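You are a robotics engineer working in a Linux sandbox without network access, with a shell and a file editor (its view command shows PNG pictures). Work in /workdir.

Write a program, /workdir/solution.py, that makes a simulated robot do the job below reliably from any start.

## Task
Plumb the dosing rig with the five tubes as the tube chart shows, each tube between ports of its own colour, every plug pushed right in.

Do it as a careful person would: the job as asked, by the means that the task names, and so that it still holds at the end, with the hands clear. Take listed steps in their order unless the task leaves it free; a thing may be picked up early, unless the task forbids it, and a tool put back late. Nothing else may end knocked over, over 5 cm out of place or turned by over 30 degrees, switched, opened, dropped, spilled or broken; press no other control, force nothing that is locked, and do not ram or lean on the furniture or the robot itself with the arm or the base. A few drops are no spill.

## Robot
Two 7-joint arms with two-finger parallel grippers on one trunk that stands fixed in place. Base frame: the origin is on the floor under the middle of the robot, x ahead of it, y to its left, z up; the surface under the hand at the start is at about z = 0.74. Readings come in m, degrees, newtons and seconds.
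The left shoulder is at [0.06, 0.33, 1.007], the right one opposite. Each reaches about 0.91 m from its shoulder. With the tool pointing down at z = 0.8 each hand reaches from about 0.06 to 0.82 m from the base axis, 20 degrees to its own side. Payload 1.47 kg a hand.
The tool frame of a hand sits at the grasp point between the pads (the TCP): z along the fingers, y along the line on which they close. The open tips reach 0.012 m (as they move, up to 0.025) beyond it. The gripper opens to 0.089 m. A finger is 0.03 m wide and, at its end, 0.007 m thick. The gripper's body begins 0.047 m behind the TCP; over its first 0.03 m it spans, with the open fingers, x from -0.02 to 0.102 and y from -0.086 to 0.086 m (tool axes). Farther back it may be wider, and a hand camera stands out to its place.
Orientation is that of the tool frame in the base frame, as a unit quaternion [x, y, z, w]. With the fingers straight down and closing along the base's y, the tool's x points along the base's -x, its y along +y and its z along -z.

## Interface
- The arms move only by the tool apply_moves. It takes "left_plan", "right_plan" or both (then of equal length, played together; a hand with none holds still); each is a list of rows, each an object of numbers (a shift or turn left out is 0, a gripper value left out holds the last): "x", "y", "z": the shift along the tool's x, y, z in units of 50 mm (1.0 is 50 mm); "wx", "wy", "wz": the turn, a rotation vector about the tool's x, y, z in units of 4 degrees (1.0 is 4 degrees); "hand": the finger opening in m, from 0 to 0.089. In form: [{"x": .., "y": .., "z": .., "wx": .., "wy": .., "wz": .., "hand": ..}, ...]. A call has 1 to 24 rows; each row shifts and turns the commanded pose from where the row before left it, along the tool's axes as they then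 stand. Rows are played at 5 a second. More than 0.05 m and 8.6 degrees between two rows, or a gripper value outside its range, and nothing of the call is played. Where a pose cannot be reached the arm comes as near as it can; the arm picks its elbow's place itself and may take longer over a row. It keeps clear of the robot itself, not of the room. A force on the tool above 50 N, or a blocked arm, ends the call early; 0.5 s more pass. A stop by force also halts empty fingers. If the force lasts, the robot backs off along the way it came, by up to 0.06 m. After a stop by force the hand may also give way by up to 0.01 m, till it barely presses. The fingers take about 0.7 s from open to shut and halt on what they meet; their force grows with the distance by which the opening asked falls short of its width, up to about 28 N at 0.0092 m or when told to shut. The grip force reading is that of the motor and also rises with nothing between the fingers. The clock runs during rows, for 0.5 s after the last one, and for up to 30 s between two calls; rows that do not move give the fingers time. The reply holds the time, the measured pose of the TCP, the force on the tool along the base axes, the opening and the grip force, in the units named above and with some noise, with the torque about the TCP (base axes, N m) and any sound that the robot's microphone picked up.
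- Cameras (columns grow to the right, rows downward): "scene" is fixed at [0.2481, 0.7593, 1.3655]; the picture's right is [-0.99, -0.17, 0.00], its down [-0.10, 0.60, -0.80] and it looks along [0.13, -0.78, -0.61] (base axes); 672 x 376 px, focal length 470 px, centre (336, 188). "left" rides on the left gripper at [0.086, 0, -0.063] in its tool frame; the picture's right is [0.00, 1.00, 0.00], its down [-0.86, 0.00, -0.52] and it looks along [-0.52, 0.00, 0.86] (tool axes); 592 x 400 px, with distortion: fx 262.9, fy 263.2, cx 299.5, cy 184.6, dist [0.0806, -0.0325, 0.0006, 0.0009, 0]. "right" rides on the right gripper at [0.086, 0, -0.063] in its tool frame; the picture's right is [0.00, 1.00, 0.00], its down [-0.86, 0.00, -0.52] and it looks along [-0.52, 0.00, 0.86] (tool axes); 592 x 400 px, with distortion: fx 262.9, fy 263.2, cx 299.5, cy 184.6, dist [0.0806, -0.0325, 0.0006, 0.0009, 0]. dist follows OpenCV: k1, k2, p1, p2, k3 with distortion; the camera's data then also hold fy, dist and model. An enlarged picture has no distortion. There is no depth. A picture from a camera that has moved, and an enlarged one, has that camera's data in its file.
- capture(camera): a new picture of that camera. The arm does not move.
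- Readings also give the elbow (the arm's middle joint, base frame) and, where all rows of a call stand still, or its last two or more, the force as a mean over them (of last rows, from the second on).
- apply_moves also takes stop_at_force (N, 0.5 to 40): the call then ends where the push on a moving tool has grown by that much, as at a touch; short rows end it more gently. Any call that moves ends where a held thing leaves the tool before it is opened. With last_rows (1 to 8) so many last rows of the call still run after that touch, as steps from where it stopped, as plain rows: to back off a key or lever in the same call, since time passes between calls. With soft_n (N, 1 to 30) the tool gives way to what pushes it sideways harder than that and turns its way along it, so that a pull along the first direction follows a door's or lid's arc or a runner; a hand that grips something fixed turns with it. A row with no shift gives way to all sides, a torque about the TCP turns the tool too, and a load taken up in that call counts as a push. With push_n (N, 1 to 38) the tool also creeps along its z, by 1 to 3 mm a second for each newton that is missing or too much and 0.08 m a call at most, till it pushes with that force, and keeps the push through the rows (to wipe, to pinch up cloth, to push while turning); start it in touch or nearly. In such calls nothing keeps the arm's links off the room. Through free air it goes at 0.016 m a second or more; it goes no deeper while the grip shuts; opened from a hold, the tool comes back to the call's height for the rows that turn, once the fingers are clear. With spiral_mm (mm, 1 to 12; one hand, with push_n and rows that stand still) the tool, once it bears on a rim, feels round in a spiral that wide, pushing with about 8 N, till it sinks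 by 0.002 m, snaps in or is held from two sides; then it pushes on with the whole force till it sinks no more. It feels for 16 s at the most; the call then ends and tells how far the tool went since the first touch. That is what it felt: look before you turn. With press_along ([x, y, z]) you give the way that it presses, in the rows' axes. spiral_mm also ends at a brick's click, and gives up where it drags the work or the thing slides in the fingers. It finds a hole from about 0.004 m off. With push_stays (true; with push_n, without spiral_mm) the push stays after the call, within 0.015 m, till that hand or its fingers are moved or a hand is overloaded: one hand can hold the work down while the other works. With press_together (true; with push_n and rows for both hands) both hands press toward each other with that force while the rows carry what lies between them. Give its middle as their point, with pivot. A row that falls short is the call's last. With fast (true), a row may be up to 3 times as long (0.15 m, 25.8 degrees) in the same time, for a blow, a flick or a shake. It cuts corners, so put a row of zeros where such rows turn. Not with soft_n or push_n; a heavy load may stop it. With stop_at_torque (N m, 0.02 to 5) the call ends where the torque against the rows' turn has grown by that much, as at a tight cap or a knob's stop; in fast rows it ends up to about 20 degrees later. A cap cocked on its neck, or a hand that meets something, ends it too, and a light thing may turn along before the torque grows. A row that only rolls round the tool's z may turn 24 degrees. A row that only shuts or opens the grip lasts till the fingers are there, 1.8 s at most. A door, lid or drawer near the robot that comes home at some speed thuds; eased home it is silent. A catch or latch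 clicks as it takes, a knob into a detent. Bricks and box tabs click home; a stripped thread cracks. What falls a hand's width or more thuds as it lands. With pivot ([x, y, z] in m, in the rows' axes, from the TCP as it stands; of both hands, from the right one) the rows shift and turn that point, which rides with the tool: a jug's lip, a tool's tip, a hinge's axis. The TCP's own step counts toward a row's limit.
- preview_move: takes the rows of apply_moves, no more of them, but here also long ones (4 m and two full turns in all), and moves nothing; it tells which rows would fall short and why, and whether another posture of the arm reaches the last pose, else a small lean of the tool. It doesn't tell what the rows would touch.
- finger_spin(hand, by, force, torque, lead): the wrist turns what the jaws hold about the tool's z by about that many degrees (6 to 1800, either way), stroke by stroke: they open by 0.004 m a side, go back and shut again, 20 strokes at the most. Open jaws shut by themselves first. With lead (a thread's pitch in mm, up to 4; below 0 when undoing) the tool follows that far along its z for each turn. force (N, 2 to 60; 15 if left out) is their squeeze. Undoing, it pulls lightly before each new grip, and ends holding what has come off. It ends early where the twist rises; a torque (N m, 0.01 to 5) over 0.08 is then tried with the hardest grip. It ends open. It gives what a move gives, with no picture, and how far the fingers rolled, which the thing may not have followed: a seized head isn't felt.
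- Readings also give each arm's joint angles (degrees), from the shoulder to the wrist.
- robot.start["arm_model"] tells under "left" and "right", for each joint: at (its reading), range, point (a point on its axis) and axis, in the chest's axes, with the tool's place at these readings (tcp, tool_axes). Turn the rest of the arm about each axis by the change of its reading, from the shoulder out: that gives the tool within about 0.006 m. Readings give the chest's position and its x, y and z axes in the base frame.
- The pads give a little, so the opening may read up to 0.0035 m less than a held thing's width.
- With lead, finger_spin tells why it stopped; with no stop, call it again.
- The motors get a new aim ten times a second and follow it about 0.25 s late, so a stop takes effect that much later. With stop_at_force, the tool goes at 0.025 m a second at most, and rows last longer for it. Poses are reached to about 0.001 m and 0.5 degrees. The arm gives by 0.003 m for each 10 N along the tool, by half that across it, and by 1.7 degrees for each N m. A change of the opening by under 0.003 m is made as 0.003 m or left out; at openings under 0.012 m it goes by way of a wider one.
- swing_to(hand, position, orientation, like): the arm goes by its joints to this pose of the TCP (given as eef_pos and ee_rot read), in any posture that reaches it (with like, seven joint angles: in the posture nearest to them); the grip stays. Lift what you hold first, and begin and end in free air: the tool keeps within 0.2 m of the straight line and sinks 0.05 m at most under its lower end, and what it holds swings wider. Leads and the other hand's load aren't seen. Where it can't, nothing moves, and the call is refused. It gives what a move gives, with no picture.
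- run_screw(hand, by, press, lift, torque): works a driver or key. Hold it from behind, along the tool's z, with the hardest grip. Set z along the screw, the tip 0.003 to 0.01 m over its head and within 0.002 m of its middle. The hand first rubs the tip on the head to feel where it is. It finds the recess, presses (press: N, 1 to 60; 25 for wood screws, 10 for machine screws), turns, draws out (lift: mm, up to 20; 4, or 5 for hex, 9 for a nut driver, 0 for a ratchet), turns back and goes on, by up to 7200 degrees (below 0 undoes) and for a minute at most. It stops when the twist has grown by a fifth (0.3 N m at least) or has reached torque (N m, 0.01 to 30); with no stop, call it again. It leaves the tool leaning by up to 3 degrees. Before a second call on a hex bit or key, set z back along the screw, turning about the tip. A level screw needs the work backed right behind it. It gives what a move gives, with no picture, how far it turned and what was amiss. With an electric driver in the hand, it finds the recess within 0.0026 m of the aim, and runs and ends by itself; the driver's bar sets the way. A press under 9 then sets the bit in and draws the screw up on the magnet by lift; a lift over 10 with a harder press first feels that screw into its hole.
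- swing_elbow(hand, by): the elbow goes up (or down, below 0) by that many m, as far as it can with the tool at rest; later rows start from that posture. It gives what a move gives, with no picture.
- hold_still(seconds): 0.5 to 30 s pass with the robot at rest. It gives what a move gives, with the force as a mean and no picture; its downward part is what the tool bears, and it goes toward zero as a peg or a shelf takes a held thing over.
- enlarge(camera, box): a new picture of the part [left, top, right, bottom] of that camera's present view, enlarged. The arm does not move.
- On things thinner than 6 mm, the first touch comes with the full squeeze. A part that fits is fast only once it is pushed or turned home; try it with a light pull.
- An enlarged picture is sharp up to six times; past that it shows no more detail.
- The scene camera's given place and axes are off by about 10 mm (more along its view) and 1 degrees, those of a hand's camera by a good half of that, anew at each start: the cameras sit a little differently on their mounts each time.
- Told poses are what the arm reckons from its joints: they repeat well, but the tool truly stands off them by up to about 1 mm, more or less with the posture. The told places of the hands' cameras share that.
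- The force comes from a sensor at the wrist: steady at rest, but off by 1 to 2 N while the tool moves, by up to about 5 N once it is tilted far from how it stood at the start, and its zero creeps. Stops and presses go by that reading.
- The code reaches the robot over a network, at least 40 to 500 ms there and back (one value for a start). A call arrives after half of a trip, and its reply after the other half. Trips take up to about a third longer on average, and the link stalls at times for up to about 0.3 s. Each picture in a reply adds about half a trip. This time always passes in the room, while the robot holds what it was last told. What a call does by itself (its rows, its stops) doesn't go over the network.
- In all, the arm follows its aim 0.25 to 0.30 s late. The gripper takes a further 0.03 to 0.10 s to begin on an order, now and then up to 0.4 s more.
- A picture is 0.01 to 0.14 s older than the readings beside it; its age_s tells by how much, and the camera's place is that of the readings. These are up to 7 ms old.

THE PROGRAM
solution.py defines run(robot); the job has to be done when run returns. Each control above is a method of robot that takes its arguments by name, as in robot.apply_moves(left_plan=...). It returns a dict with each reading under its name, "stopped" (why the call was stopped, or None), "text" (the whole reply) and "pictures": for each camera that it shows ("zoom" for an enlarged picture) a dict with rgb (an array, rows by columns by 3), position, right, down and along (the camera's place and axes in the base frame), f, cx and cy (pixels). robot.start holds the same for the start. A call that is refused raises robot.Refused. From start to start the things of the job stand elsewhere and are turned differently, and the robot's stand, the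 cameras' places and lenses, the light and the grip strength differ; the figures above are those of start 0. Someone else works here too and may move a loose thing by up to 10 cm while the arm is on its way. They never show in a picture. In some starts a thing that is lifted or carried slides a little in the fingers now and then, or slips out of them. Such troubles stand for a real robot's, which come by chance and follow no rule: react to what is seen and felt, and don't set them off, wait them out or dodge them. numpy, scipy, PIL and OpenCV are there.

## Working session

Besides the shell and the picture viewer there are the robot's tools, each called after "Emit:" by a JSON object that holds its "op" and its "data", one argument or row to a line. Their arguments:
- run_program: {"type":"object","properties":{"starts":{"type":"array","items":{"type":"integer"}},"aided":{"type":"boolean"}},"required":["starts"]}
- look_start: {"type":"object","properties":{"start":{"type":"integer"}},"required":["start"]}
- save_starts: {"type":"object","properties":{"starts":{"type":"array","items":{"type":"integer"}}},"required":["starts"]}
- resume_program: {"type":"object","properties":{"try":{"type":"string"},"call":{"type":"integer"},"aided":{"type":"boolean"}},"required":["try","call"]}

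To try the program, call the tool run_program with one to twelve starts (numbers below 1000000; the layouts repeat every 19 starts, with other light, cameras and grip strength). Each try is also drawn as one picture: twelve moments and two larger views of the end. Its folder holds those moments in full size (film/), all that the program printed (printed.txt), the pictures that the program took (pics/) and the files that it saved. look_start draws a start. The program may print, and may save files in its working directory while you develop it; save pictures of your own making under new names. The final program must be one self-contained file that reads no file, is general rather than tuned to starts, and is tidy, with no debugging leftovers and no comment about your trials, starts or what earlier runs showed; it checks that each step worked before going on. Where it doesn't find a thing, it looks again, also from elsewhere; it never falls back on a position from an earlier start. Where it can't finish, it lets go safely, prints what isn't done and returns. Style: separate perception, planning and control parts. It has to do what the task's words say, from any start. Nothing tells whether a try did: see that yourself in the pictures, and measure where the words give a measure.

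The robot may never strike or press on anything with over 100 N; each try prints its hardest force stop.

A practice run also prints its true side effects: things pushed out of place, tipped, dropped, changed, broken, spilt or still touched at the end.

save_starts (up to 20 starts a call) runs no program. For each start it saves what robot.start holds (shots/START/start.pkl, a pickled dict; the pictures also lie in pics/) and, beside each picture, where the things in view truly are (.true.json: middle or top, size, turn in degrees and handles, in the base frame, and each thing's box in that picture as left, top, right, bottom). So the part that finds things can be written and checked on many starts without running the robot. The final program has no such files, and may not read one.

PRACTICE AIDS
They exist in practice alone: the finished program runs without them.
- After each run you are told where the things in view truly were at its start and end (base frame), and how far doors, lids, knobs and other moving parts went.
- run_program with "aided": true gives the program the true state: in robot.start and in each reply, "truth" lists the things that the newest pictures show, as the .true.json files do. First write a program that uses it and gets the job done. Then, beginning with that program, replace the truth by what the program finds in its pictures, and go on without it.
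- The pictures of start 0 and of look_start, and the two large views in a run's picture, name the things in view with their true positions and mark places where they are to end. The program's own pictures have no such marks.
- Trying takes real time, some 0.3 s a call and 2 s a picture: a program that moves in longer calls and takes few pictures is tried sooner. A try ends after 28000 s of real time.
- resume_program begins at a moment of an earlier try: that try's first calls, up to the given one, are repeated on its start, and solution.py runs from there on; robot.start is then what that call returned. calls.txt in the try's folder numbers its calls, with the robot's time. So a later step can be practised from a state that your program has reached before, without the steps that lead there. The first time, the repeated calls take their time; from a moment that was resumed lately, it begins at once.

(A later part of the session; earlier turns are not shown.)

```bash
cd /workdir; cat src/p2.py src/p3.py
```

```text
# ======================================================================================
# Planning
# ======================================================================================

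ARMS_APART = 0.205                                      # the robot keeps its arms' lines this far apart
PARKED = np.radians([-90, -5, 0, 110, 0, 105, 0])
MAST = np.array([[-0.085, 0.0, 0.74], [-0.085, 0.0, 1.9]])


def camera_pose(eye, target, picture_down):
    """Tool pose that puts the hand's camera at `eye`, looking at `target`."""
    along = unit(np.asarray(target) - eye)
    right = unit(np.cross(picture_down, along))
    axes = np.array([right, np.cross(along, right), along]).T @ CAMERA_AXES.T
    return eye - axes @ CAMERA_PLACE, axes


class Arm:
    """Kinematics of one arm. Joint vectors come in stacks of shape (n, 7)."""

    BALL_RADII = np.array([0.07, 0.07, 0.065, 0.065, 0.07, 0.06, 0.06, 0.07, 0.075, 0.07,
                           0.05, 0.047, 0.062, 0.068, 0.04, 0.035])
    FIRST_WRIST_BALL = 9

    def __init__(self, start, hand):
        model = start["arm_model"][hand]
        chest, origin = np.array(start["chest axes"]).T, np.array(start["chest position"])
        self.zero = np.radians(model["at"])
        self.limits = np.radians(model["range"])
        self.points = np.array(model["point"]) @ chest.T + origin
        self.axes = unit(np.array(model["axis"]) @ chest.T)
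        self.tcp = chest @ model["tcp"] + origin
        self.tool = Rotation.from_matrix(chest @ np.array(model["tool_axes"]).T).as_matrix()
        self.cross = np.cross(np.eye(3), self.axes[:, None])
        self.easy = self.limits + np.radians([[30, -30]])
        self.easy[:4] = np.radians([(-90, 90), (-42, 70), (-70, 70), (55, 150)])

    def frames(self, q):
        """TCP, tool axes, and each joint's point and axis."""
        rotation, shift = np.tile(np.eye(3), (len(q), 1, 1)), np.zeros((len(q), 3))
        points, axes = [], []
        for point, axis, cross, angle in zip(self.points, self.axes, self.cross, (q - self.zero).T):
            points.append(rotation @ point + shift)
            axes.append(rotation @ axis)
            angle = angle[:, None, None]
            rotation = rotation @ (np.eye(3) + np.sin(angle) * cross + (1 - np.cos(angle)) * (cross @ cross))
            shift = points[-1] - rotation @ point
        return rotation @ self.tcp + shift, rotation @ self.tool, np.stack(points, 1), np.stack(axes, 1)

    def strain(self, q):
        """How awkward postures are, and the gradient of that."""
        over = (q - np.clip(q, self.easy[:, 0], self.easy[:, 1])) / 0.35
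        pull = np.array([0.05, 0.03, 0.3, 0.0, 0.02, 0.0, 0.0])
        straight = 0.7 * np.exp(-(q[:, 5] / 0.35) ** 2)
        gradient = 2 * over / 0.35 + 2 * pull * q
        gradient[:, 5] -= 2 * straight * q[:, 5] / 0.35 ** 2
        return (over ** 2 + pull * q ** 2).sum(1) + straight, gradient

    def solve(self, position, axes, seed, steps=12, ease=0.0):
        """Postures near the seeds that reach tool poses; `ease` lets the elbow seek comfort."""
        q = np.array(seed, float)
        for step in range(steps + 1):
            tcp, tool, points, joints = self.frames(q)
            error = np.c_[position - tcp, 0.25 * turn_of(axes @ tool.transpose(0, 2, 1))]
            if step == steps:
                break
            jacobian = np.concatenate([np.cross(joints, tcp[:, None] - points), 0.25 * joints], 2)
            inverse = jacobian @ np.linalg.inv(jacobian.transpose(0, 2, 1) @ jacobian + 5e-5 * np.eye(6))
            change = np.einsum("nij,nj->ni", inverse, error)
            if ease and step < steps - 2:
                wish = -ease * self.strain(q)[1]
                wish -= np.einsum("nij,nkj,nk->ni", inverse, jacobian, wish)
                change += wish / np.maximum(np.abs(wish).max(1, keepdims=True) / 0.08, 1.0)
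            change /= np.maximum(np.abs(change).max(1, keepdims=True) / 0.4, 1.0)
            q = np.clip(q + change, self.limits[:, 0] + 0.06, self.limits[:, 1] - 0.06)
        return q, np.linalg.norm(error, axis=1) < 0.001

    def bones(self, q):
        """The arm as a line: foot, shoulder, elbow, wrist, flange and TCP."""
        tcp, _, points, _ = self.frames(q)
        return np.stack([points[:, 0] - 0.27 * UP, *(points[:, k] for k in (0, 3, 4, 6)), tcp], 1)

    def balls(self, q):
        """Centres of the balls that stand for the arm, from the base to the fingers."""
        tcp, tool, points, axes = self.frames(q)
        shoulder, upper, elbow, wrist = points[:, 0], points[:, 2], points[:, 3], points[:, 4]
        forearm = axes[:, 4] * np.sign(np.sum(axes[:, 4] * (wrist - elbow), 1, keepdims=True))
        links = [shoulder - 0.15 * UP, shoulder, 0.65 * shoulder + 0.35 * upper,
                 0.3 * shoulder + 0.7 * upper, elbow]
        links += [wrist - back * forearm for back in (0.30, 0.22, 0.14, 0.07, 0.0)]
        hand = [(0, 0, -0.245), (0, 0, -0.17), (0, 0, -0.105), (0, 0, -0.055), (0, 0, -0.005),
                (0.096, 0, -0.072)]
        return np.stack(links + [tcp + tool @ np.array(p) for p in hand], 1)


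def segment_distance(points, ends):
    """Distance of points (..., 3) to each of some segments (n, 2, 3)."""
    start, span = ends[:, 0], ends[:, 1] - ends[:, 0]
    offset = points[..., None, :] - start
    along = np.clip((offset * span).sum(-1) / np.maximum((span * span).sum(-1), 1e-12), 0, 1)
    return np.linalg.norm(offset - along[..., None] * span, axis=-1)


class Room:
    """What an arm has to keep clear of."""

    def __init__(self, arms):
        self.arms = arms
        self.rig = None
        self.plugs = []
        self.tubes = np.zeros((0, 3))           # points along the tubes

    def show(self, plugs):
        self.plugs = plugs
        self.tubes = np.vstack([np.zeros((0, 3))] + [plug.tube for k, plug in enumerate(plugs)
                                                     if plug.tube is not None and plug.partner not in plugs[:k]])

    def bodies(self, but):
        """The plugs, but for some, as segments."""
        return np.array([MAST] + [plug.at([COLLAR_END + 0.004, SPIGOT_END - 0.006])
                                  for plug in self.plugs if plug not in but])

    def solid_distance(self, points):
        """Distance of points to the bench and the rig."""
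        if self.rig is None:
            return points[..., 2] - TABLE_Z - 0.11 - 0.2 * (points[..., 0] > 0.64)
        return np.minimum(points[..., 2] - TABLE_Z, self.rig.distance(points))

    def arm_clearance(self, hand, q, other_q):
        """Least gap between the links and the room, the mast, the arm's base or the other arm."""
        arm = self.arms[hand]
        balls, radii, wrist = arm.balls(q), Arm.BALL_RADII, Arm.FIRST_WRIST_BALL
        gaps = [self.solid_distance(balls[:, 4:wrist + 3]) - radii[4:wrist + 3],
                segment_distance(balls[:, 2:], MAST[None])[..., 0] - radii[2:] - 0.04]
        own = np.linalg.norm(balls[:, wrist:, None] - balls[:, None, :4], axis=-1) - radii[wrist:, None] - radii[:4]
        bones = arm.bones(q)
        middles = np.concatenate([bones[:, 2:], (bones[:, 2:-1] + bones[:, 3:]) / 2], 1)
        other = self.arms[other_hand(hand)].bones(other_q[None])[0]
        gaps += [own.reshape(len(q), -1),
                 segment_distance(middles, np.stack([other[:-1], other[1:]], 1)).min(2) - ARMS_APART]
        return np.concatenate(gaps, 1).min(1)

    def free_clearance(self, hand, q, other_q, opening):
        """Like arm_clearance, with the hand also kept off the bench, the rig and the tubes."""
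        arm = self.arms[hand]
        tcp, tool = arm.frames(q)[:2]
        skin = tcp[:, None] + hand_outline(opening)[::5] @ tool.transpose(0, 2, 1)
        gap = np.minimum(self.arm_clearance(hand, q, other_q), self.solid_distance(skin).min(1) - 0.015)
        raised = self.tubes[self.tubes[:, 2] > TABLE_Z + 0.03]
        if len(raised):
            reach = np.linalg.norm(arm.balls(q)[:, -6:, None] - raised, axis=-1).min(2)
            gap = np.minimum(gap, (reach - Arm.BALL_RADII[-6:]).min(1) + 0.01)
        return gap


def other_hand(hand):
    return HANDS[1 - HANDS.index(hand)]


def is_parked(q):
    return np.abs(q - PARKED)[:6].max() < 0.3


SEEDS = np.radians([(j1, 10, j3, 120, j5, 65, j7) for j1, j3 in ((10, 0), (60, 0), (60, -40), (10, 40))
                    for j5 in (0, -100, 100) for j7 in (-140, -50, 50, 140)])


def plan_posture(room, hand, poses, q_now, other_q, opening):
    """The most comfortable free posture for one of some (position, axes, cost), or None."""
    arm, seeds = room.arms[hand], np.vstack([q_now, SEEDS])
    positions, axes, cost = (np.repeat(np.array(part), len(seeds), axis=0) for part in zip(*poses))
    q, reached = arm.solve(positions, axes, np.tile(seeds, (len(poses), 1)), steps=36, ease=0.3)
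    gap = room.free_clearance(hand, q, other_q, opening)
    cost = cost + arm.strain(q)[0] + 0.08 * np.abs(q - q_now).sum(1) + 30 * np.clip(0.03 - gap, 0, None)
    cost[~reached | (gap < 0.0)] = np.inf
    return q[np.argmin(cost)] if np.isfinite(cost.min()) else None


def plan_route(room, hand, q_from, q_to, other_q, opening):
    """Postures to swing through so that the arm stays clear, or None."""
    def gaps(starts, ends, count):
        share = np.linspace(0, 1, count)[:, None, None]
        q = (starts * (1 - share) + ends * share).reshape(-1, 7)
        return room.free_clearance(hand, q, other_q, opening).reshape(count, -1).min(0)

    needed = min(0.01, room.free_clearance(hand, np.array([q_from, q_to]), other_q, opening).min() - 0.003)
    if gaps(q_from, q_to, 24)[0] >= needed:
        return [q_to]
    arm, random = room.arms[hand], np.random.default_rng(0)
    for spread in (0.2, 0.35, 0.5, 0.8):
        share = random.uniform(0.05, 0.95, (60, 1))
        vias = q_from * (1 - share) + q_to * share + random.normal(0, spread, (60, 7))
        vias[:, 1] -= spread
        vias = np.clip(vias, arm.easy[:, 0] - 0.2, arm.easy[:, 1] + 0.2)
        vias = vias[room.free_clearance(hand, vias, other_q, opening) > 0.02]
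        length = np.linalg.norm(vias - q_from, axis=1) + np.linalg.norm(vias - q_to, axis=1)
        for via in vias[np.argsort(length)][:25]:
            if gaps(np.array([q_from, via]), np.array([via, q_to]), 20).min() >= needed:
                return [via, q_to]
    return None


# ======================================================================================
# Control
# ======================================================================================

class Setback(Exception):
    """A step did not work out; the job goes on from a fresh look."""


class Hands:
    """The robot's two arms and their cameras, with the latest readings."""

    def __init__(self, robot):
        self.robot = robot
        self.reading = robot.start
        self.arms = {hand: Arm(robot.start, hand) for hand in HANDS}
        self.room = Room(self.arms)
        self.gains = dict.fromkeys(HANDS, 1.0)
        self.gains = {hand: colour_gains(self.view(hand, robot.start["pictures"][hand])) for hand in HANDS}

    def call(self, name, **arguments):
        try:
            self.reading = getattr(self.robot, name)(**arguments)
        except self.robot.Refused as refusal:
            raise Setback(f"{name} refused: {refusal}") from None
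        return self.reading

    def pose(self, hand):
        return (np.array(self.reading[hand + "_eef_pos"], float),
                Rotation.from_quat(self.reading[hand + "_ee_rot"]).as_matrix())

    def joints(self, hand):
        return np.radians(self.reading[hand + "_joint angles"])

    def opening(self, hand):
        return float(self.reading[hand + "_opening"])

    def force(self, hand):
        return np.array(self.reading[hand + "_wrist_force"], float)

    def heard(self, sound):
        return any(line.startswith("heard") and sound in line for line in self.reading["text"].splitlines())

    def view(self, hand, picture):
        mount = self.room.rig.mounts[hand] if self.room.rig else np.zeros(6)
        return View(picture, hand, self.opening(hand), self.gains[hand], mount)

    def look(self, hand):
        return self.view(hand, self.robot.capture(camera=hand)["pictures"][hand])

    def zoom(self, hand, point, reach):
        """An enlarged picture of what lies within some reach of a point."""
        position, axes = self.pose(hand)
        right, down, along = (axes @ CAMERA_AXES).T
        whole = self.view(hand, dict(self.robot.start["pictures"][hand], position=position + axes @ CAMERA_PLACE,
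                                     right=right, down=down, along=along))
        size = np.array([whole.width, whole.height])
        half = size * min(0.49, reach / whole.pixel_size(point) / whole.height)
        middle = np.clip(whole.project(point), half, size - half)
        box = [int(v) for v in (*(middle - half), *(middle + half))]
        return self.view(hand, self.robot.enlarge(camera=hand, box=box)["pictures"]["zoom"])

    def grip(self, hand, opening):
        if abs(self.opening(hand) - opening) > 0.002:
            self.call("apply_moves", **{hand + "_plan": [{"hand": float(opening)}]})

    def slide(self, hand, position, axes=None, step=0.02, opening=None, **options):
        """Move the tool in a straight line. Returns why it stopped early, or None."""
        start, start_axes = self.pose(hand)
        spin = np.zeros(3) if axes is None else turn_of(start_axes.T @ axes)
        shift = position - start
        count = int(max(1, np.ceil(np.linalg.norm(shift) / step), np.ceil(np.linalg.norm(spin) / 0.09)))
        rows = []
        for k in range(count):
            along = (start_axes @ turn(spin * k / count)).T @ shift / count / 0.05
            values = np.r_[along, np.degrees(spin) / count / 4]
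            rows.append(dict(zip(("x", "y", "z", "wx", "wy", "wz"), map(float, values))))
        if opening is not None:
            rows[0]["hand"] = float(opening)
        for first in range(0, count, 24):
            stopped = self.call("apply_moves", **{hand + "_plan": rows[first:first + 24]}, **options)["stopped"]
            if stopped:
                return stopped
        return None

    def swing(self, hand, q, splits=2):
        """Go by the joints to a posture, in shorter hops if the robot will not do it in one."""
        tcp, tool = (part[0] for part in self.arms[hand].frames(q[None])[:2])
        try:
            self.call("swing_to", hand=hand, position=tcp.tolist(), like=np.degrees(q).tolist(),
                      orientation=Rotation.from_matrix(tool).as_quat().tolist())
        except Setback:
            if splits:
                self.swing(hand, (self.joints(hand) + q) / 2, splits - 1)
                self.swing(hand, q, splits - 1)
                return
            self.slide(hand, tcp, tool)
        if np.linalg.norm(self.pose(hand)[0] - tcp) > 0.015:
            raise Setback(f"the {hand} arm fell short: {self.reading['stopped']}")

    def travel(self, hand, q):
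        """Bring an empty hand to a posture along a free route; the other arm makes way if need be."""
        if np.abs(q - self.joints(hand)).max() < 0.06:
            return
        other = other_hand(hand)
        route = plan_route(self.room, hand, self.joints(hand), q, self.joints(other), self.opening(hand))
        if route is None and not self.parked(other) and not is_parked(q):
            self.park(other)
            route = plan_route(self.room, hand, self.joints(hand), q, self.joints(other), self.opening(hand))
        if route is None:
            raise Setback(f"no free route for the {hand} arm")
        for posture in route:
            self.swing(hand, posture)

    def withdraw(self, hand):
        """Take an empty hand back and up, if it is down among things."""
        position, axes = self.pose(hand)
        if position[2] < TABLE_Z + 0.16:
            self.slide(hand, position - 0.02 * axes[:, 2] + 0.07 * UP, stop_at_force=12)

    def parked(self, hand):
        return is_parked(self.joints(hand))

    def park(self, hand):
        """Fold an arm away to its own side, out of the other's way."""
        if not self.parked(hand):
            self.travel(hand, np.r_[PARKED[:6], np.clip(self.joints(hand)[6], -2.5, 2.5)])

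    def look_from(self, hand, eye, target, picture_down):
        """Take a picture from a place; the camera may be rolled if that suits the arm."""
        poses = [(*camera_pose(eye, target, turn(UP * roll) @ picture_down), 0.7 * abs(roll))
                 for roll in (0.0, -0.35, 0.35, -0.8, 0.8)]
        q = plan_posture(self.room, hand, poses, self.joints(hand), PARKED, self.opening(hand))
        if q is None:
            raise Setback(f"the {hand} camera cannot get to {np.round(eye, 2)}")
        if self.room.arm_clearance(hand, q[None], self.joints(other_hand(hand)))[0] < 0.015:
            self.park(other_hand(hand))
        self.travel(hand, q)
        return self.look(hand)
```

```bash
cd /workdir; cat src/p2b.py
```

```text
# ---------------------------------------------------------------------------- grips

NOSE_GAP = 0.003                # how far the body's front face stands out past the fingers
HOVER = 0.028                   # a carry ends with the spigot's tip this far above the port
APPROACH = 0.055                # length of the straight approach to a grip
LIFT = 0.025


def frame(axis, side):
    """Axes with the first along `axis` and the second toward `side`."""
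    side = unit(side - np.dot(side, axis) * axis)
    return np.array([axis, side, np.cross(axis, side)]).T


def intended_hold(colour, slant, depth):
    """A plug in the tool frame, `slant` off the fingers, whose tips reach `depth` past its axis."""
    axis = np.array([-np.sin(slant), 0.0, np.cos(slant)])
    side = np.array([-np.cos(slant), 0.0, -np.sin(slant)])
    along = np.array([-FINGER_HALF, 0.0, FINGER_TIP]) @ axis - (BODY_HALF - NOSE_GAP)
    aside = np.array([FINGER_HALF, 0.0, FINGER_TIP]) @ side + depth
    return Plug(colour, along * axis + aside * side, axis)


def tool_pose(hold, centre, plug_frame):
    """The tool pose at which a held plug has some place and frame (axis, side of the hand)."""
    axes = plug_frame @ frame(hold.axis, -UP).T
    return centre - axes @ hold.centre, axes


def slant_for(port):
    """Over a low port the hand must lean more, for the wrist to clear the bench."""
    return np.radians(80 if PORT_PLACE[port, 2] < 0.05 else 84)


@dataclass
class Grip:
    """A way to take a plug."""
    hold: Plug
    plug_frame: np.ndarray
    position: np.ndarray
    axes: np.ndarray
    slant: float
    opening: float
    shortfall: float                # how much sooner than wished the bench stops the fingers
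    cost: float = 0.0


def make_grip(plug, side, slant, opening):
    """The grip from one side of a plug, as deep as the bench allows."""
    plug_frame, depth = frame(plug.axis, side), 0.007 + 0.03 * np.cos(slant)
    position, axes = tool_pose(intended_hold(plug.colour, slant, depth), plug.centre, plug_frame)
    tips = position + np.vstack([finger_outline(opening), finger_outline(2 * BODY_RADIUS)]) @ axes.T
    shortfall = max(0.0, TABLE_Z + 0.001 - tips[:, 2].min()) / max(plug_frame[2, 1], 0.05)
    hold = intended_hold(plug.colour, slant, depth - shortfall)
    return Grip(hold, plug_frame, *tool_pose(hold, plug.centre, plug_frame), slant, opening, shortfall)


def plan_grips(room, plug, slant):
    """The ways to grip a plug without meeting anything else, best first."""
    upper = frame(plug.axis, UP if np.hypot(*plug.axis[:2]) > 0.2 else room.rig.direction((-1.0, 0.0, 0.0)))[:, 1]
    bodies = room.bodies(but=[plug])
    tubes = room.tubes
    if plug.tube is not None:
        tubes = tubes[cdist(tubes, plug.tube[:10]).min(1) > 1e-6]
    tubes = tubes[np.linalg.norm(tubes - plug.centre, axis=1) < 0.2]
    grips = []
    for roll, lean in itertools.product(np.radians([0, -15, 15, -30, 30, -50, 50, -75, 75]), (slant, np.radians(70))):
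        options = []
        for opening in (0.034, 0.024):
            grip = make_grip(plug, turn(plug.axis * roll) @ upper, lean, opening)
            skin = grip.position + hand_outline(opening) @ grip.axes.T
            room_for_body = room.solid_distance(grip.position + body_outline(opening) @ grip.axes.T).min()
            if (min(room.rig.distance(skin).min(), room_for_body) < 0.002
                    or grip.shortfall > (0.0075 if roll == 0 and lean == slant else 0.0035)):
                continue
            shut = grip.position + finger_outline(2 * BODY_RADIUS) @ grip.axes.T
            swept = np.vstack([skin, shut] + [skin - back * grip.axes[:, 2] for back in (0.02, 0.04)])
            grip.cost = (0.3 * abs(roll) + 80 * grip.shortfall + 0.5 * (opening < 0.03) + 1.0 * (lean != slant)
                         + 300 * max(0.0, 0.008 - room_for_body)
                         + min(8.0, 800 * max(0.0, 0.004 + BODY_RADIUS - segment_distance(swept, bodies).min())))
            if len(tubes):
                weights = np.where(np.linalg.norm(tubes - plug.centre, axis=1) < 0.04, 900, 250)
                grip.cost += (weights * np.clip(0.005 + TUBE_RADIUS - cdist(swept, tubes).min(0), 0, None)).max()
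            options.append(grip)
        grips += sorted(options, key=lambda grip: grip.cost)[:1]
    return sorted(grips, key=lambda grip: grip.cost)


# ---------------------------------------------------------------------------- carries

HANG = 0.32                     # height of a level plug at which the tube's other plug hangs free
SPAN = 0.19                     # distance from a port at which the other plug comes to rest

# Shapes of a carry: bulge to the front, the stretch of the way on which the hand rolls round
# the plug, the stretch on which it tips the plug upright, and a cost. A tube follows the roll
# of an upright plug, so rolling early keeps its other end from swinging toward the rig.
CARRY_STYLES = ((0.10, (0.0, 0.6), (0.5, 1.0), 0.0), (0.05, (0.2, 0.8), (0.6, 1.0), 0.1),
                (0.05, (0.0, 0.9), (0.2, 1.0), 0.5), (0.05, (0.4, 1.0), (0.5, 1.0), 0.8),
                (0.12, (0.0, 1.0), (0.0, 1.0), 1.0))
LEVEL_SEEDS = np.radians([(j1, 25, j3, 125, side * j5, j6, side * j7)
                          for j1, j3 in ((60, 0), (-10, 0), (30, 50), (30, -50)) for side in (1, -1)
                          for j5, j6, j7 in ((-110, 65, 150), (-110, 65, -150), (40, -50, 30), (40, -50, -30))])


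def curve(guides, count):
    """Points along the cubic Bezier curve of four guide points."""
    s = np.linspace(0, 1, count)[:, None]
    return np.c_[(1 - s) ** 3, 3 * s * (1 - s) ** 2, 3 * s ** 2 * (1 - s), s ** 3] @ np.array(guides)


def toward_mate(port):
    return np.sign(PORT_PLACE[MATE[port], 1] - PORT_PLACE[port, 1])


def plan_landing(room, plug, port):
    """Where a tube's free end should touch down and come to rest when `plug` goes to a port."""
    rig = room.rig
    others = [other for other in room.plugs if other not in (plug, plug.partner)]
    tubes = np.vstack([MAST] + [other.tube for other in others if other.tube is not None])
    options = []
    for x in (-0.095, -0.11, -0.125, -0.14):
        sideways = np.sqrt(SPAN ** 2 - (x - PORT_PLACE[port, 0]) ** 2)
        rest, down = (rig.place((x + ahead, np.clip(PORT_PLACE[port, 1] + toward_mate(port) * y, -0.39, 0.30), 0.0))
                      for ahead, y in ((0.0, sideways), (-0.015, sideways + 0.05)))
        track = np.linspace(rest, down, 5)
        cost = (60 * max(0.0, 0.035 - segment_distance(track, room.bodies(but=[plug, plug.partner])).min())
                + 50 * max(0.0, 0.02 - np.linalg.norm(tubes - rest, axis=1).min()) + 8 * abs(x + 0.11))
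        options.append((cost, down, rest))
    return min(options, key=lambda option: option[0])


def peel_path(rig, plug, plug_frame, port, down):
    """Places and frames of a plug that is lifted, so that its tube peels off the bench without
    dragging, and is brought to where its other end hangs over a touchdown place."""
    start = plug.centre + LIFT * UP
    back = ((plug.partner.centre if plug.partner else plug.at(-0.3)) - plug.centre) * [1, 1, 0]
    top = rig.local(plug.centre + 0.7 * back)
    top = rig.place((np.clip(top[0], -0.17, -0.11), top[1], HANG))
    axis = rig.direction((0.0, -toward_mate(port), 0.0))
    places = np.vstack([curve([start, start + 0.15 * UP, top - 0.4 * back - 0.03 * UP, top], 5)[:-1],
                        np.linspace(top, down + 0.02 * axis + HANG * UP, 6)])
    share = np.clip(np.linspace(-0.3, 1, len(places)), 0, 1)[:, None]
    return places, turn(share * turn_of(frame(axis, UP) @ plug_frame.T)) @ plug_frame


def carry_path(rig, start, plug_frame, port, front, style, count=11):
    """Places and frames of a plug from some place to upright over a port."""
    bulge, rolls, tips, _ = style
    end = rig.port(port) + (SPIGOT_END + HOVER) * UP
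    leave = rig.local(start)
    if leave[2] > HANG - 0.05:
        leave += (0.0, 0.5 * (PORT_PLACE[port, 1] - leave[1]), -0.06)
    else:
        leave = (min(leave[0], -0.10), leave[1], leave[2] + 0.06)
    places = curve([start, rig.place(leave), end + bulge * front + 0.03 * UP, end], count)
    roll, tip = (np.interp(np.linspace(0, 1, count), stretch, (0, 1))[:, None] for stretch in (rolls, tips))
    axis = plug_frame[:, 0]
    tipping = unit(np.cross(axis, -UP)) * angle_between(axis, -UP)
    rolling = turn_of((turn(tipping) @ plug_frame).T @ frame(-UP, front))
    return places, turn(tip * tipping) @ plug_frame @ turn(roll * rolling)


@dataclass
class Transfer:
    """How one plug gets from the bench into its port."""
    hand: str
    plug: Plug
    port: int
    grip: Grip
    front: np.ndarray               # level direction from the port toward the hand
    above: np.ndarray               # posture from which the grip is approached
    carry: np.ndarray               # postures from the lift to above the port
    arch: np.ndarray                # where the tube is expected to run afterwards
    cost: float


def seat_postures(room, hand, hold, port):
    """(front, posture, cost) of the distinct ways in which an arm can seat a plug in a port."""
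    arm, rig = room.arms[hand], room.rig
    azimuths = np.radians([0, -12, 12, -24, 24, -36, 36, -50, 50])
    fronts = np.array([rig.direction((-np.cos(a), np.sin(a), 0.0)) for a in azimuths])
    positions, axes = tool_pose(hold, rig.port(port) + BODY_HALF * UP, np.array([frame(-UP, f) for f in fronts]))
    which = np.repeat(np.arange(len(fronts)), len(LEVEL_SEEDS))
    q, reached = arm.solve(positions[which], axes[which], np.tile(LEVEL_SEEDS, (len(fronts), 1)), 36, 0.3)
    skin = positions[:, None] + hand_outline(0.026)[80:] @ axes.transpose(0, 2, 1)
    gap = room.arm_clearance(hand, q, PARKED)
    cost = 1.0 * np.abs(azimuths[which]) + 0.5 * arm.strain(q)[0] + 50 * np.clip(0.025 - gap, 0, None)
    good = reached & (gap > 0.004) & (room.solid_distance(skin).min(1) > 0.002)[which]
    found = []
    for k in np.flatnonzero(good)[np.argsort(cost[good])]:
        if all(which[k] != which[j] or np.abs(q[k] - q[j]).max() > 0.6 for j in found):
            found.append(k)
    return [(fronts[which[k]], q[k], cost[k]) for k in found[:24]]


def follow_backward(room, hand, positions, axes, q):
    """Postures along paths of tool poses (path, step) that end near `q`, and the paths' costs."""
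    arm = room.arms[hand]
    postures, cost = np.zeros(positions.shape[:2] + (7,)), np.zeros(len(q))
    alive = np.arange(len(q))
    for step in reversed(range(positions.shape[1])):
        if len(alive):
            found, reached = arm.solve(positions[alive, step], axes[alive, step], q, 7, 0.15)
            gap = room.arm_clearance(hand, found, PARKED)
            good = reached & (gap > 0.004) & (np.abs(found - q).max(1) < 0.8)
            postures[alive, step] = found
            cost[alive] += (0.4 if step == 1 else 0.05) * (arm.strain(found)[0] + 100 * np.clip(0.025 - gap, 0, None))
            cost[alive[~good]] = np.inf
            alive, q = alive[good], found[good]
    return postures, cost


def plan_transfer(room, hand, plug, port, grip):
    """The best way for a hand to bring a gripped plug to a port, or None.

    Postures at the port are followed backward to the grip, so the arm needs no flip on the way.
    """
    rig = room.rig
    options = list(itertools.product(seat_postures(room, hand, grip.hold, port), CARRY_STYLES))
    if not options:
        return None
    tail = rig.port(port) + (BODY_HALF - COLLAR_END) * UP
    first_end = plug.partner is None or plug.partner.port is None
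    if first_end:
        _, down, rest = plan_landing(room, plug, port)
        lead = peel_path(rig, plug, grip.plug_frame, port, down)
        arch = curve([tail, tail + 0.1 * UP, 0.7 * rest + 0.3 * tail + 0.06 * UP, rest], 40)
    else:
        lead = (plug.centre + LIFT * UP)[None], grip.plug_frame[None]
        arch = curve([tail, tail + 0.14 * UP, plug.partner.at(-0.16), plug.partner.at(COLLAR_END)], 40)
    positions, axes = [], []
    for (front, _, _), style in options:
        places, frames = carry_path(rig, lead[0][-1], lead[1][-1], port, front, style)
        places, frames = tool_pose(grip.hold, np.vstack([lead[0][:-1], places]), np.vstack([lead[1][:-1], frames]))
        positions.append([grip.position - APPROACH * grip.axes[:, 2], grip.position, *places])
        axes.append([grip.axes, grip.axes, *frames])
    positions, axes = np.array(positions), np.array(axes)
    postures, cost = follow_backward(room, hand, positions, axes, np.array([seat[1] for seat, _ in options]))
    cost += [seat[2] + style[3] * (1.0 if first_end else 0.2) + grip.cost for seat, style in options]

    bodies = room.bodies(but=[plug, plug.partner] if first_end else [plug])
    raised = np.vstack([MAST] + [other.tube[other.tube[:, 2] > TABLE_Z + 0.03] for other in room.plugs
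                                 if other.tube is not None and other not in (plug, plug.partner)])
    best = None
    for k in np.argsort(cost)[:16]:
        if best is not None and cost[k] > best.cost or not np.isfinite(cost[k]):
            break
        skin = positions[k, 2:, None] + hand_outline(0.015)[::2] @ axes[k, 2:].transpose(0, 2, 1)
        if room.solid_distance(skin).min() > 0.006:
            total = (cost[k] + min(4.0, 300 * max(0.0, 0.008 + BODY_RADIUS - segment_distance(skin, bodies).min()))
                     + 80 * max(0.0, 0.015 - cdist(skin[-8:].reshape(-1, 3), raised).min())
                     + 80 * max(0.0, 0.025 - cdist(skin[-1] - 0.04 * UP, arch[14:]).min()))
            if best is None or total < best.cost:
                best = Transfer(hand, plug, port, grip, options[k][0][0], postures[k, 0], postures[k, 2:], arch,
                                float(total))
    return best


def plan_seat(room, hand, hold, place, front, q):
    """The tool pose that has a held plug home in the port at `place`, or None.

    The plug may lean a little if the arm, now at `q`, could not bring it quite upright.
    """
    aside = np.cross(UP, front)
    for lean in np.radians([0, 2.5, -2.5, 5, -5]):
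        plug_frame = turn(lean * aside) @ frame(-UP, front)
        tip = place - (SPIGOT_END - BODY_HALF) * UP
        position, axes = tool_pose(hold, tip - SPIGOT_END * plug_frame[:, 0], plug_frame)
        posture, reached = room.arms[hand].solve(position[None], axes[None], q[None], 15)
        body = position + body_outline(2 * BODY_RADIUS) @ axes.T
        if reached[0] and room.arm_clearance(hand, posture, PARKED)[0] > -0.002 and room.solid_distance(body).min() > 0:
            return position, axes
    return None


def thin_out(arm, postures):
    """As few of a path's postures as keep the tool close to it when going by the joints."""
    tcp, tool = arm.frames(postures)[:2]
    kept = [0]
    while kept[-1] < len(postures) - 1:
        first = kept[-1]
        for last in range(min(first + 5, len(postures) - 1), first, -1):
            between = arm.frames(np.linspace(postures[first], postures[last], 25))
            off = (np.linalg.norm(between[0][:, None] - tcp[first:last], axis=-1)
                   + 0.06 * np.linalg.norm(between[1][:, None] - tool[first:last], axis=(-2, -1)))
            if (off.min(0) < np.where(tcp[first:last, 2] > TABLE_Z + 0.22, 0.035, 0.018)).all():
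                break
        kept.append(last)
    return postures[kept[1:]]


# ---------------------------------------------------------------------------- what to do next

def tangle_cost(plug):
    """How much a tube is weighed down by others; those near the gripped end are lifted the most."""
    if plug.covered is None:
        return 4.0
    places = np.flatnonzero(plug.covered)
    return 0.0 if not len(places) else 2.0 + 2.5 * (1 - places[0] / len(plug.covered))


def open_moves(room):
    """(cost, plug, port) of the moves that would bring the job on. Half-done tubes come first."""
    filled = {plug.port for plug in room.plugs}
    moves = []
    for plug in room.plugs:
        if plug.port is not None:
            continue
        if plug.partner and plug.partner.port is not None:
            if MATE[plug.partner.port] not in filled:
                moves.append((-20.0, plug, MATE[plug.partner.port]))
            continue
        waiting = any(other.colour == plug.colour and other.port is not None and other.partner is None
                      and MATE[other.port] not in filled for other in room.plugs)
        for port in range(len(PORTS)):
            if PORT_COLOUR[port] == plug.colour and not {port, MATE[port]} & filled and (plug.partner or not waiting):
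                turning = angle_between(plug.axis * [1, 1, 0], room.rig.direction((0.0, -toward_mate(port), 0.0)))
                moves.append((tangle_cost(plug) + 0.8 * turning + plan_landing(room, plug, port)[0], plug, port))
    return moves


def choose_transfer(room, mishaps):
    """The most promising next transfer, or None. `mishaps` are transfers that went wrong before."""
    def wariness(plug, port, grip, hand=None):
        return sum(1.0 + 1.5 * (angle_between(old.grip.plug_frame[:, 1], grip.plug_frame[:, 1]) < 0.15)
                   + 0.7 * (old.port == port) + 0.7 * (old.hand == hand) for old in mishaps
                   if old.plug.colour == plug.colour and np.linalg.norm(old.plug.centre - plug.centre) < 0.012)

    grips, leads = {}, []
    for cost, plug, port in open_moves(room):
        key = plug, slant_for(port)
        if key not in grips:
            grips[key] = plan_grips(room, *key)
        leads += [(cost + wariness(plug, port, grip, hand), hand, plug, port, grip)
                  for grip, hand in itertools.product(grips[key][:8], HANDS)]
    best_cost, best = np.inf, None
    for tried, (cost, hand, plug, port, grip) in enumerate(sorted(leads, key=lambda lead: lead[0] + lead[4].cost)):
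        if best is not None and (cost + grip.cost + 0.8 > best_cost or tried >= 24):
            break
        transfer = plan_transfer(room, hand, plug, port, grip)
        if transfer is not None and cost + transfer.cost < best_cost:
            best_cost, best = cost + transfer.cost, transfer
    return best
```

```bash
cd /workdir; cat src/p3b.py src/p4.py src/dbg.py dev/notes.py dev/ld.py dev/t14.py dev/t18.py
```

```text
# ---------------------------------------------------------------------------- handling a plug

SQUEEZE = 0.004                 # an opening to ask for that gives the hardest grip on a plug
RELEASE = 0.026
PUSH = 24.0                     # N
HOME_DEPTH = SPIGOT_END - BODY_HALF
PROUD = 0.0035                  # a plug that stands higher than this in its port is not home


def holds_plug(hands, hand):
    return 0.0105 < hands.opening(hand) < 0.0175


def take(hands, hand, plug, grip):
    """From the start of the approach, find a plug closely and grip it. Returns the grip made."""
    views = []
    for distance in (APPROACH, 0.024):
        hands.slide(hand, grip.position - distance * grip.axes[:, 2], grip.axes, opening=grip.opening)
        views.append(hands.zoom(hand, plug.centre, 0.038))
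        spread = pose_spread(0.0025 * np.eye(3), 0.1 * np.array(across(plug.axis)))
        plug = search_plug(views, plug, spread * (1.0 if len(views) == 1 else 0.6))
        if plug.match < 0.35:
            raise Setback(f"the {plug.colour} plug is not where it was seen")
        grip = make_grip(plug, grip.plug_frame[:, 1], grip.slant, grip.opening)
    ahead = grip.axes[:, 2]
    hands.slide(hand, grip.position - 0.016 * ahead, grip.axes)
    touched = hands.slide(hand, grip.position + (0.004 if grip.shortfall > 0.001 else 0.0) * ahead, grip.axes,
                          step=0.003, stop_at_force=3)
    position = hands.pose(hand)[0]
    if touched and (grip.position - position) @ ahead > 0.003:
        hands.slide(hand, position - 0.03 * ahead)
        raise Setback(f"the fingers met something beside the {plug.colour} plug")
    if touched:
        hands.slide(hand, position - 0.001 * ahead)
    hands.grip(hand, SQUEEZE)
    if not holds_plug(hands, hand):
        hands.grip(hand, grip.opening)
        hands.slide(hand, position - 0.03 * ahead)
        raise Setback(f"the fingers did not close squarely on the {plug.colour} plug")
    return grip


def measure_hold(hands, hand, hold, reach=0.036):
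    """A close picture of the plug in a hand, and the plug's pose in the tool frame."""
    position, axes = hands.pose(hand)
    guess = Plug(hold.colour, position + axes @ hold.centre, axes @ hold.axis)
    view = hands.zoom(hand, guess.at(0.012), reach)
    x, y, z = axes.T
    for doubt in (1.0, 2.2):
        spread = pose_spread([0.0025 * doubt * x, 0.0008 * y, 0.002 * doubt * z],
                             [0.09 * doubt * np.cross(y, guess.axis), 0.025 * y])
        plug = search_plug([view], guess, spread, rounds=14, count=200)
        if plug.match > 0.45:
            return view, Plug(hold.colour, (plug.centre - position) @ axes, plug.axis @ axes, plug.match)
    raise Setback(f"the {hold.colour} plug does not show between the fingers")


def carry(hands, hand, postures):
    for q in postures:
        try:
            hands.swing(hand, q)
        finally:
            if not holds_plug(hands, hand):
                raise Setback("the plug slipped out of the fingers")
        if np.linalg.norm(hands.force(hand)) > 8.0:
            raise Setback("the tube is caught")


def aim(hands, hand, hold, port, front):
    """Bring a held plug just above a port by sight. Returns the hold and the tool pose for home."""
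    place = hands.room.rig.port(port)
    for height in (0.013, 0.006):
        view, hold = measure_hold(hands, hand, hold)
        ring = measure_ring(view, port, place, 0.004)
        place = place if ring is None else ring
        home = plan_seat(hands.room, hand, hold, place, front, hands.joints(hand))
        if home is None:
            raise Setback(f"the {hold.colour} plug has turned too far in the fingers")
        hands.slide(hand, home[0] + (HOME_DEPTH + height) * UP, home[1], step=0.01)
    return hold, home


def push_home(hands, hand, level):
    """Push a plug that has entered its port down until the tool is near a level and bears hard."""
    position = hands.pose(hand)[0]
    hands.slide(hand, np.r_[position[:2], level - 0.010], step=0.0012, stop_at_force=PUSH)


def insert(hands, hand, hold, port, front):
    """Put a held plug into a port, feeling for the hole if the spigot meets the rim."""
    for spiral in (5, 7, 9):
        hold, (home, axes) = aim(hands, hand, hold, port, front)
        hands.slide(hand, home + (HOME_DEPTH - 0.005) * UP, axes, step=0.002, stop_at_force=2.5)
        down = hands.pose(hand)[1].T @ -UP
        hands.call("apply_moves", **{hand + "_plan": [{}] * 3}, push_n=10, spiral_mm=spiral, press_along=down.tolist())
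        position = hands.pose(hand)[0]
        if not holds_plug(hands, hand):
            raise Setback("the plug slipped out of the fingers")
        if position[2] - home[2] < HOME_DEPTH - 0.004:
            push_home(hands, hand, home[2])
            return
        hands.slide(hand, position + (HOVER - 0.004) * UP, step=0.01)
    raise Setback(f"the plug did not find its way into {PORT_NAME[port]}")


def let_go(hands, hand, port):
    """Leave a plug in its port and check from close by that it is home."""
    hands.grip(hand, RELEASE)
    position, axes = hands.pose(hand)
    hands.slide(hand, position - 0.03 * axes[:, 2] + 0.003 * UP, step=0.01)
    view = hands.zoom(hand, hands.room.rig.port(port) + BODY_HALF * UP, 0.036)
    plug = plug_in_port([view], hands.room.rig, port)
    print("   close", round(plug.match, 2), round((plug.centre[2] - hands.room.rig.port(port)[2] - BODY_HALF) * 1000, 1))


def put_back(hands, hand, postures):
    """Carry a plug back along the way it came and lay it down."""
    carry(hands, hand, thin_out(hands.arms[hand], postures[::-1]))
    hands.slide(hand, hands.pose(hand)[0] - LIFT * UP, step=0.004, stop_at_force=3)


def run_transfer(hands, transfer):
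    hand, room, arm = transfer.hand, hands.room, hands.arms[transfer.hand]
    hands.park(other_hand(hand))
    hands.grip(hand, transfer.grip.opening)
    hands.travel(hand, transfer.above)
    grip = take(hands, hand, transfer.plug, transfer.grip)
    try:
        hands.slide(hand, hands.pose(hand)[0] + LIFT * UP, step=0.01)
        carry(hands, hand, thin_out(arm, transfer.carry))
        insert(hands, hand, grip.hold, transfer.port, transfer.front)
    except Setback:
        if holds_plug(hands, hand):
            here = np.argmin(np.linalg.norm(transfer.carry - hands.joints(hand), axis=1))
            put_back(hands, hand, np.vstack([transfer.carry[:here + 1], hands.joints(hand)]))
        raise
    room.show([plug for plug in room.plugs if plug not in (transfer.plug, transfer.plug.partner)])
    room.tubes = np.vstack([room.tubes, transfer.arch])
    let_go(hands, hand, transfer.port)


# ======================================================================================
# The job
# ======================================================================================

# Camera stations as (eye, target, the picture's down) in the rig's frame, for the left hand;
# the right hand's are mirrored about the middle of the row.
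CALIBRATION_STATIONS = (
    ((-0.08, 0.10, 0.27), (0.02, 0.06, 0.05), (1.0, 0.0, 0.0)),
    ((-0.03, -0.02, 0.26), (-0.02, 0.12, 0.05), (0.0, 1.0, 0.0)),
    ((0.02, 0.08, 0.26), (-0.05, 0.08, 0.05), (-1.0, 0.0, 0.0)),
    ((-0.03, 0.20, 0.26), (-0.02, 0.08, 0.05), (0.0, -1.0, 0.0)),
)
SURVEY_STATIONS = (
    ((-0.02, 0.13, 0.38), (-0.13, 0.13, 0.0), (-1.0, 0.0, 0.0)),
    ((-0.19, 0.16, 0.37), (-0.12, 0.15, 0.0), (1.0, 0.0, 0.0)),
)


def tour(hands, hand, stations):
    """(posture, picture) from those of some stations that a hand can get to."""
    rig, stops = hands.room.rig, []
    mirror, middle = np.array([1.0, SIDE[hand], 1.0]), np.array([0.0, -0.04, 0.0])
    for eye, target, picture_down in stations:
        try:
            view = hands.look_from(hand, rig.place(middle + mirror * eye), rig.place(middle + mirror * target),
                                   rig.direction(mirror * picture_down))
            stops.append((hands.joints(hand), view))
        except Setback as setback:
            print("a view was left out:", setback)
    return stops


def find_rig(hands):
    """Find the rig, then view it with each hand turned several ways to calibrate the cameras.

    Returns the postures and pictures of the first survey.
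    """
    views = [hands.view(hand, hands.robot.start["pictures"][hand]) for hand in HANDS]
    rig = calibrate(views)
    for x, hand in itertools.product((0.52, 0.62, 0.42), HANDS):
        if rig is None:
            views.append(hands.look_from(hand, np.array([x - 0.12, 0.1 * SIDE[hand], 1.10]),
                                         np.array([x, 0.0, 0.79]), np.array([1.0, 0.0, 0.0])))
            rig = calibrate(views)
    if rig is None:
        raise Setback("the rig is not in sight")
    hands.room.rig, stops = rig, []
    for hand in HANDS:
        hands.park(other_hand(hand))
        views += [view for _, view in tour(hands, hand, CALIBRATION_STATIONS)]
        stops += tour(hands, hand, SURVEY_STATIONS)
    hands.room.rig = calibrate(views + [view for _, view in stops]) or rig
    return stops


def survey_again(hands, stops):
    """New pictures from the postures of the first survey, whose corrections they take over."""
    views = []
    for hand in sorted(HANDS, key=hands.parked):
        hands.park(other_hand(hand))
        own = [(q, view) for q, view in stops if view.hand == hand]
        for q, first in sorted(own, key=lambda stop: np.abs(stop[0] - hands.joints(hand)).max()):
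            hands.travel(hand, q)
            hands.grip(hand, WIDE_OPEN)
            views.append(hands.look(hand))
            views[-1].set_mount(first.mount)
    return views


def run(robot):
    hands = Hands(robot)
    room, mishaps = hands.room, []
    stops = find_rig(hands)
    views = [view for _, view in stops]
    for _ in range(MOST_TRANSFERS):
        room.show(survey_plugs(views, room.rig))
        note_survey(hands, views)
        transfer = choose_transfer(room, mishaps)
        if transfer is None:
            break
        note_transfer(hands, transfer)
        try:
            run_transfer(hands, transfer)
        except Setback as setback:
            print("setback:", setback)
            mishaps.append(transfer)
            hands.grip(transfer.hand, 0.034)
        hands.withdraw(transfer.hand)
        views = survey_again(hands, stops)
    for hand in HANDS:
        hands.park(hand)

# ---- development wrapper
import pickle, time, traceback, builtins
np.set_printoptions(precision=4, suppress=True, linewidth=220)
LOG = []; SURVEYS = []; SPY = None
def print(*a, file=None, **k):
    if file is None and SPY is not None: builtins.print('>>', *a, file=SPY.trace, flush=True)
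    if file is not None or VERBOSE or not str(a[0]).startswith(' '): builtins.print(*a, file=file, **k)
VERBOSE = False
class _Spy:
    def __init__(s, robot):
        s.r = robot; s.start = robot.start; s.Refused = robot.Refused; s.n = 0; s.last = robot.start; s.t0 = time.time()
        s.trace = open('trace.txt', 'w')
    def __getattr__(s, name):
        def f(**kw):
            t = time.time()
            try: r = getattr(s.r, name)(**kw)
            except s.Refused as e:
                print('REFUSED', name, e, file=s.trace); raise
            s.n += 1
            if name in ('capture', 'enlarge'):
                p = dict(list(r['pictures'].values())[0]); p['rgb'] = cv2.imencode('.png', np.ascontiguousarray(p['rgb']))[1]
                LOG.append(dict(n=s.n, cam=kw['camera'], pic=p, box=kw.get('box'), truth=r.get('truth'), read={k: v for k, v in s.last.items() if k not in ('pictures', 'truth', 'arm_model')}))
                print(s.n, name, kw, 'view', len(LOG) - 1, file=s.trace, flush=True)
            elif 't' in r:
                s.last = r; h = kw.get('hand') or ('left' if 'left_plan' in kw else 'right')
                ex = [l[:110] for l in r['text'].split('\n') if not l.startswith(('left_', 'right_', 'chest', 't:')) and 'joints allow' not in l]
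                print(s.n, name[:5], h[0], 't', r['t'], 'w%.0f+%.1f' % (t - s.t0, time.time() - t), r[h + '_eef_pos'], 'q', np.round(r[h + '_joint angles']).astype(int).tolist(), 'F', r[h + '_wrist_force'], 'o', r[h + '_opening'], {k: v for k, v in kw.items() if k in ('stop_at_force', 'push_n', 'spiral_mm')} or '', ex or '', file=s.trace, flush=True)
            return r
        return f
_view = Hands.view
def _v(self, hand, picture):
    v = _view(self, hand, picture); v.log_id = len(LOG) - 1
    if LOG and 'gains' not in LOG[-1] and LOG[-1]['cam'] == hand: LOG[-1].update(gains=v.gains, mount=v.mount)
    return v
Hands.view = _v
_search = search_plug
def search_plug(views, plug, spread, **k):
    r = _search(views, plug, spread, **k)
    if k.get('count') != 64:
        LOG[-1]['fit'] = (plug.colour, plug.centre, plug.axis, r.centre, r.axis, r.match)
        ts = [np.array(t['centre']) - r.at(0.003) for t in LOG[-1]['truth'] or [] if t['name'] == plug.colour + ' tube plug']
        print('     fit m%.2f' % r.match, 'moved', ((r.centre - plug.centre) * 1e3).round(1), '%.1f deg' % np.degrees(angle_between(r.axis, plug.axis)), 'axis', r.axis.round(3), 'truth', (min(ts, key=np.linalg.norm) * 1e3).round(1) if ts else '', file=SPY.trace)
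    return r
_ring = measure_ring
def measure_ring(view, port, place, reach=0.006):
    r = _ring(view, port, place, reach)
    if reach == 0.004: print('     ring', None if r is None else ((r - place) * 1e3).round(1), file=SPY.trace)
    return r
_run = run
def run(robot):
    global SPY
    SPY = _Spy(robot)
    try: _run(SPY)
    finally:
        pickle.dump(LOG, open('log.pkl', 'wb')); pickle.dump(SURVEYS, open('surveys.pkl', 'wb'))
        print('calls', SPY.n, 'wall %.0f' % (time.time() - SPY.t0), 'cpu %.0f' % time.process_time())

MOST_TRANSFERS=4
def _last_truth():
    seen={}
    for e in LOG[-4:]:
        for t in e['truth'] or []:
            if t['name'].endswith('tube plug'): seen[t['name'],tuple(np.round(t['centre'],2))]=t
    return list(seen.values())
def note_survey(hands,views):
    rig=hands.room.rig; P=hands.room.plugs; T=_last_truth()
    SURVEYS.append(dict(rig=(rig.pose,rig.mounts),gains=hands.gains,ids=[v.log_id for v in views],mounts=[v.mount for v in views]))
    print('SURVEY',len(SURVEYS)-1,[v.log_id for v in views],'n',len(P),'in',sorted(p.port for p in P if p.port is not None),file=SPY.trace)
    for p in P:
        ts=[t for t in T if t['name'].startswith(p.colour)]
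        d=min([np.array(t['centre'])-p.at(0.003) for t in ts],key=np.linalg.norm)*1e3 if ts else np.zeros(3)
        print('     ',p.colour[:4],rig.local(p.centre).round(3),p.axis.round(2),'m%.2f'%p.match,'err',d.round(0),'port',p.port,'->',P.index(p.partner) if p.partner else None,'%.2f'%getattr(p,'score',0),file=SPY.trace)
def note_transfer(hands,T):
    rig=hands.room.rig
    s='%s %s %s dip %d -> %d cost %.1f grip %.1f sl %d az %d'%(T.hand[0],T.plug.colour[0],rig.local(T.plug.centre).round(2),np.degrees(np.arcsin(-T.plug.axis[2])),T.port,T.cost,T.grip.cost,np.degrees(T.grip.slant).round(),np.degrees(np.arcsin(T.front[1])).round())
    print('TRANSFER',s,file=SPY.trace,flush=True); print(s)
import sys,pickle,numpy as np,cv2,json,glob,time,os
sys.path.insert(0,'/workdir/dev')
import core
from core import *
np.set_printoptions(precision=4,suppress=True,linewidth=220)
def load(run):
    L=pickle.load(open(f'/workdir/runs/{run}/log.pkl','rb'))
    for e in L: e['pic']['rgb']=cv2.imdecode(e['pic']['rgb'],1)
    return L
def start_of(n): return pickle.load(open(f'/workdir/shots/{n}/start.pkl','rb'))
def gains_of(n):
    st=start_of(n); return {h:colour_gains(View(st['pictures'][h],h,0.0887)) for h in HANDS}
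def view(e,gains=None,rig=None):
    h=e['cam']
    return View(e['pic'],h,e['read'][h+'_opening'],e['gains'] if 'gains' in e else gains[h] if gains else 1.0,e['mount'] if 'mount' in e else rig.mounts[h] if rig else np.zeros(6))
def views(L,gains=None,rig=None): return [view(e,gains,rig) for e in L]
def big(v,S=2): return cv2.resize(v.rgb[:,:,::-1],None,fx=S,fy=S,interpolation=cv2.INTER_CUBIC)
def px(v,P,S): return np.round((v.project(P)+0.5)*S-0.5).astype(np.int32)
def draw_plug(v,p,img=None,S=2,col=(255,0,255)):
    if img is None: img=big(v,S)
    along,radius,angle,_,_,lo,hi=CONTOUR
    sight=unit(v.position-p.centre); lat=unit(np.cross(p.axis,sight)); c=p.axis@sight
    P=p.centre+along[:,None]*p.axis+radius[:,None]*(np.sin(angle)[:,None]*lat+np.cos(angle)[:,None]*np.cross(lat,p.axis))
    for u in px(v,P[(c>=lo)&(c<=hi)],S): cv2.circle(img,tuple(u.tolist()),1,col,-1)
    cv2.circle(img,tuple(px(v,p.at(SPIGOT_END),S).tolist()),2,(0,0,255),-1)
    if p.tube is not None:
        for k,u in enumerate(px(v,p.tube,S)): cv2.circle(img,tuple(u.tolist()),1,(0,0,255) if p.covered is not None and p.covered[k] else (255,255,255),-1)
    return img
def tool(e):
    h=e['cam']; return np.array(e['read'][h+'_eef_pos']),Rotation.from_quat(e['read'][h+'_ee_rot']).as_matrix()
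from ld import *
L=load(sys.argv[1]); idx=[int(i) for i in sys.argv[2].split(',')]; x0,x1=map(int,sys.argv[3].split(',')) if len(sys.argv)>3 else (0,592)
nc=int(sys.argv[4]) if len(sys.argv)>4 else 5; S=float(sys.argv[5]) if len(sys.argv)>5 else 1
ims=[]
for i in idx:
    im=L[i]['pic']['rgb'][:,x0:x1,::-1]; im=cv2.resize(im,None,fx=S,fy=S,interpolation=cv2.INTER_CUBIC if S>1 else cv2.INTER_AREA).copy(); cv2.putText(im,str(i),(5,18),0,0.6,(0,0,255),2); ims.append(im)
H=max(i.shape[0] for i in ims); W=max(i.shape[1] for i in ims)
ims=[np.pad(i,((0,H-i.shape[0]),(0,W-i.shape[1]),(0,0))) for i in ims]
while len(ims)%nc: ims.append(ims[0]*0)
cv2.imwrite('/workdir/dev/v.png',np.vstack([np.hstack(ims[i:i+nc]) for i in range(0,len(ims),nc)]))
from ld import *
for n in map(int,sys.argv[1:]):
    r='018_start%d'%n; L=load(r); G=gains_of(n); V=views(L,G); t=time.time()
    if not os.path.exists(f'c{n}.pkl'):
        rig=calibrate(V); pickle.dump((rig,[v.mount for v in V]),open(f'c{n}.pkl','wb'))
    rig,M=pickle.load(open(f'c{n}.pkl','rb'))
    for v,m in zip(V,M): v.set_mount(m)
    t1=time.time(); P=survey_plugs(V[-4:],rig); t2=time.time()
    print(n,G['left'].round(2),G['right'].round(2),rig.pose,'%.1f %.1f'%(t1-t,t2-t1),len(P))
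    tr=max([e['truth'] for e in L[-4:]],key=lambda t:sum('tube' in x['name'] for x in t))
    for p in P:
        T=[np.array(x['centre']) for e in L[-4:] for x in e['truth'] if x['name']==p.colour+' tube plug']
        d=min(T,key=lambda c:np.linalg.norm(c-p.centre))-p.centre
        print('  ',p.colour[:4],rig.local(p.centre).round(3),p.axis.round(2),'m%.2f'%p.match,'along %.1f'%(d@p.axis*1e3),((d-(d@p.axis)*p.axis)*1e3).round(1),p.port,P.index(p.partner) if p.partner else None,'%.2f'%getattr(p,'score',0),len(p.tube) if p.partner else 0,p.covered.sum() if p.partner else 0)
    ims=[]
    for v in V[-4:]:
        im=big(v,1.5)
        for p in P: draw_plug(v,p,im,1.5)
        im[cv2.resize(v.unhidden(),None,fx=1.5,fy=1.5)<0.5,2]=120
        ims.append(im)
    cv2.imwrite('v.png',np.vstack([np.hstack(ims[:2]),np.hstack(ims[2:])]))
```

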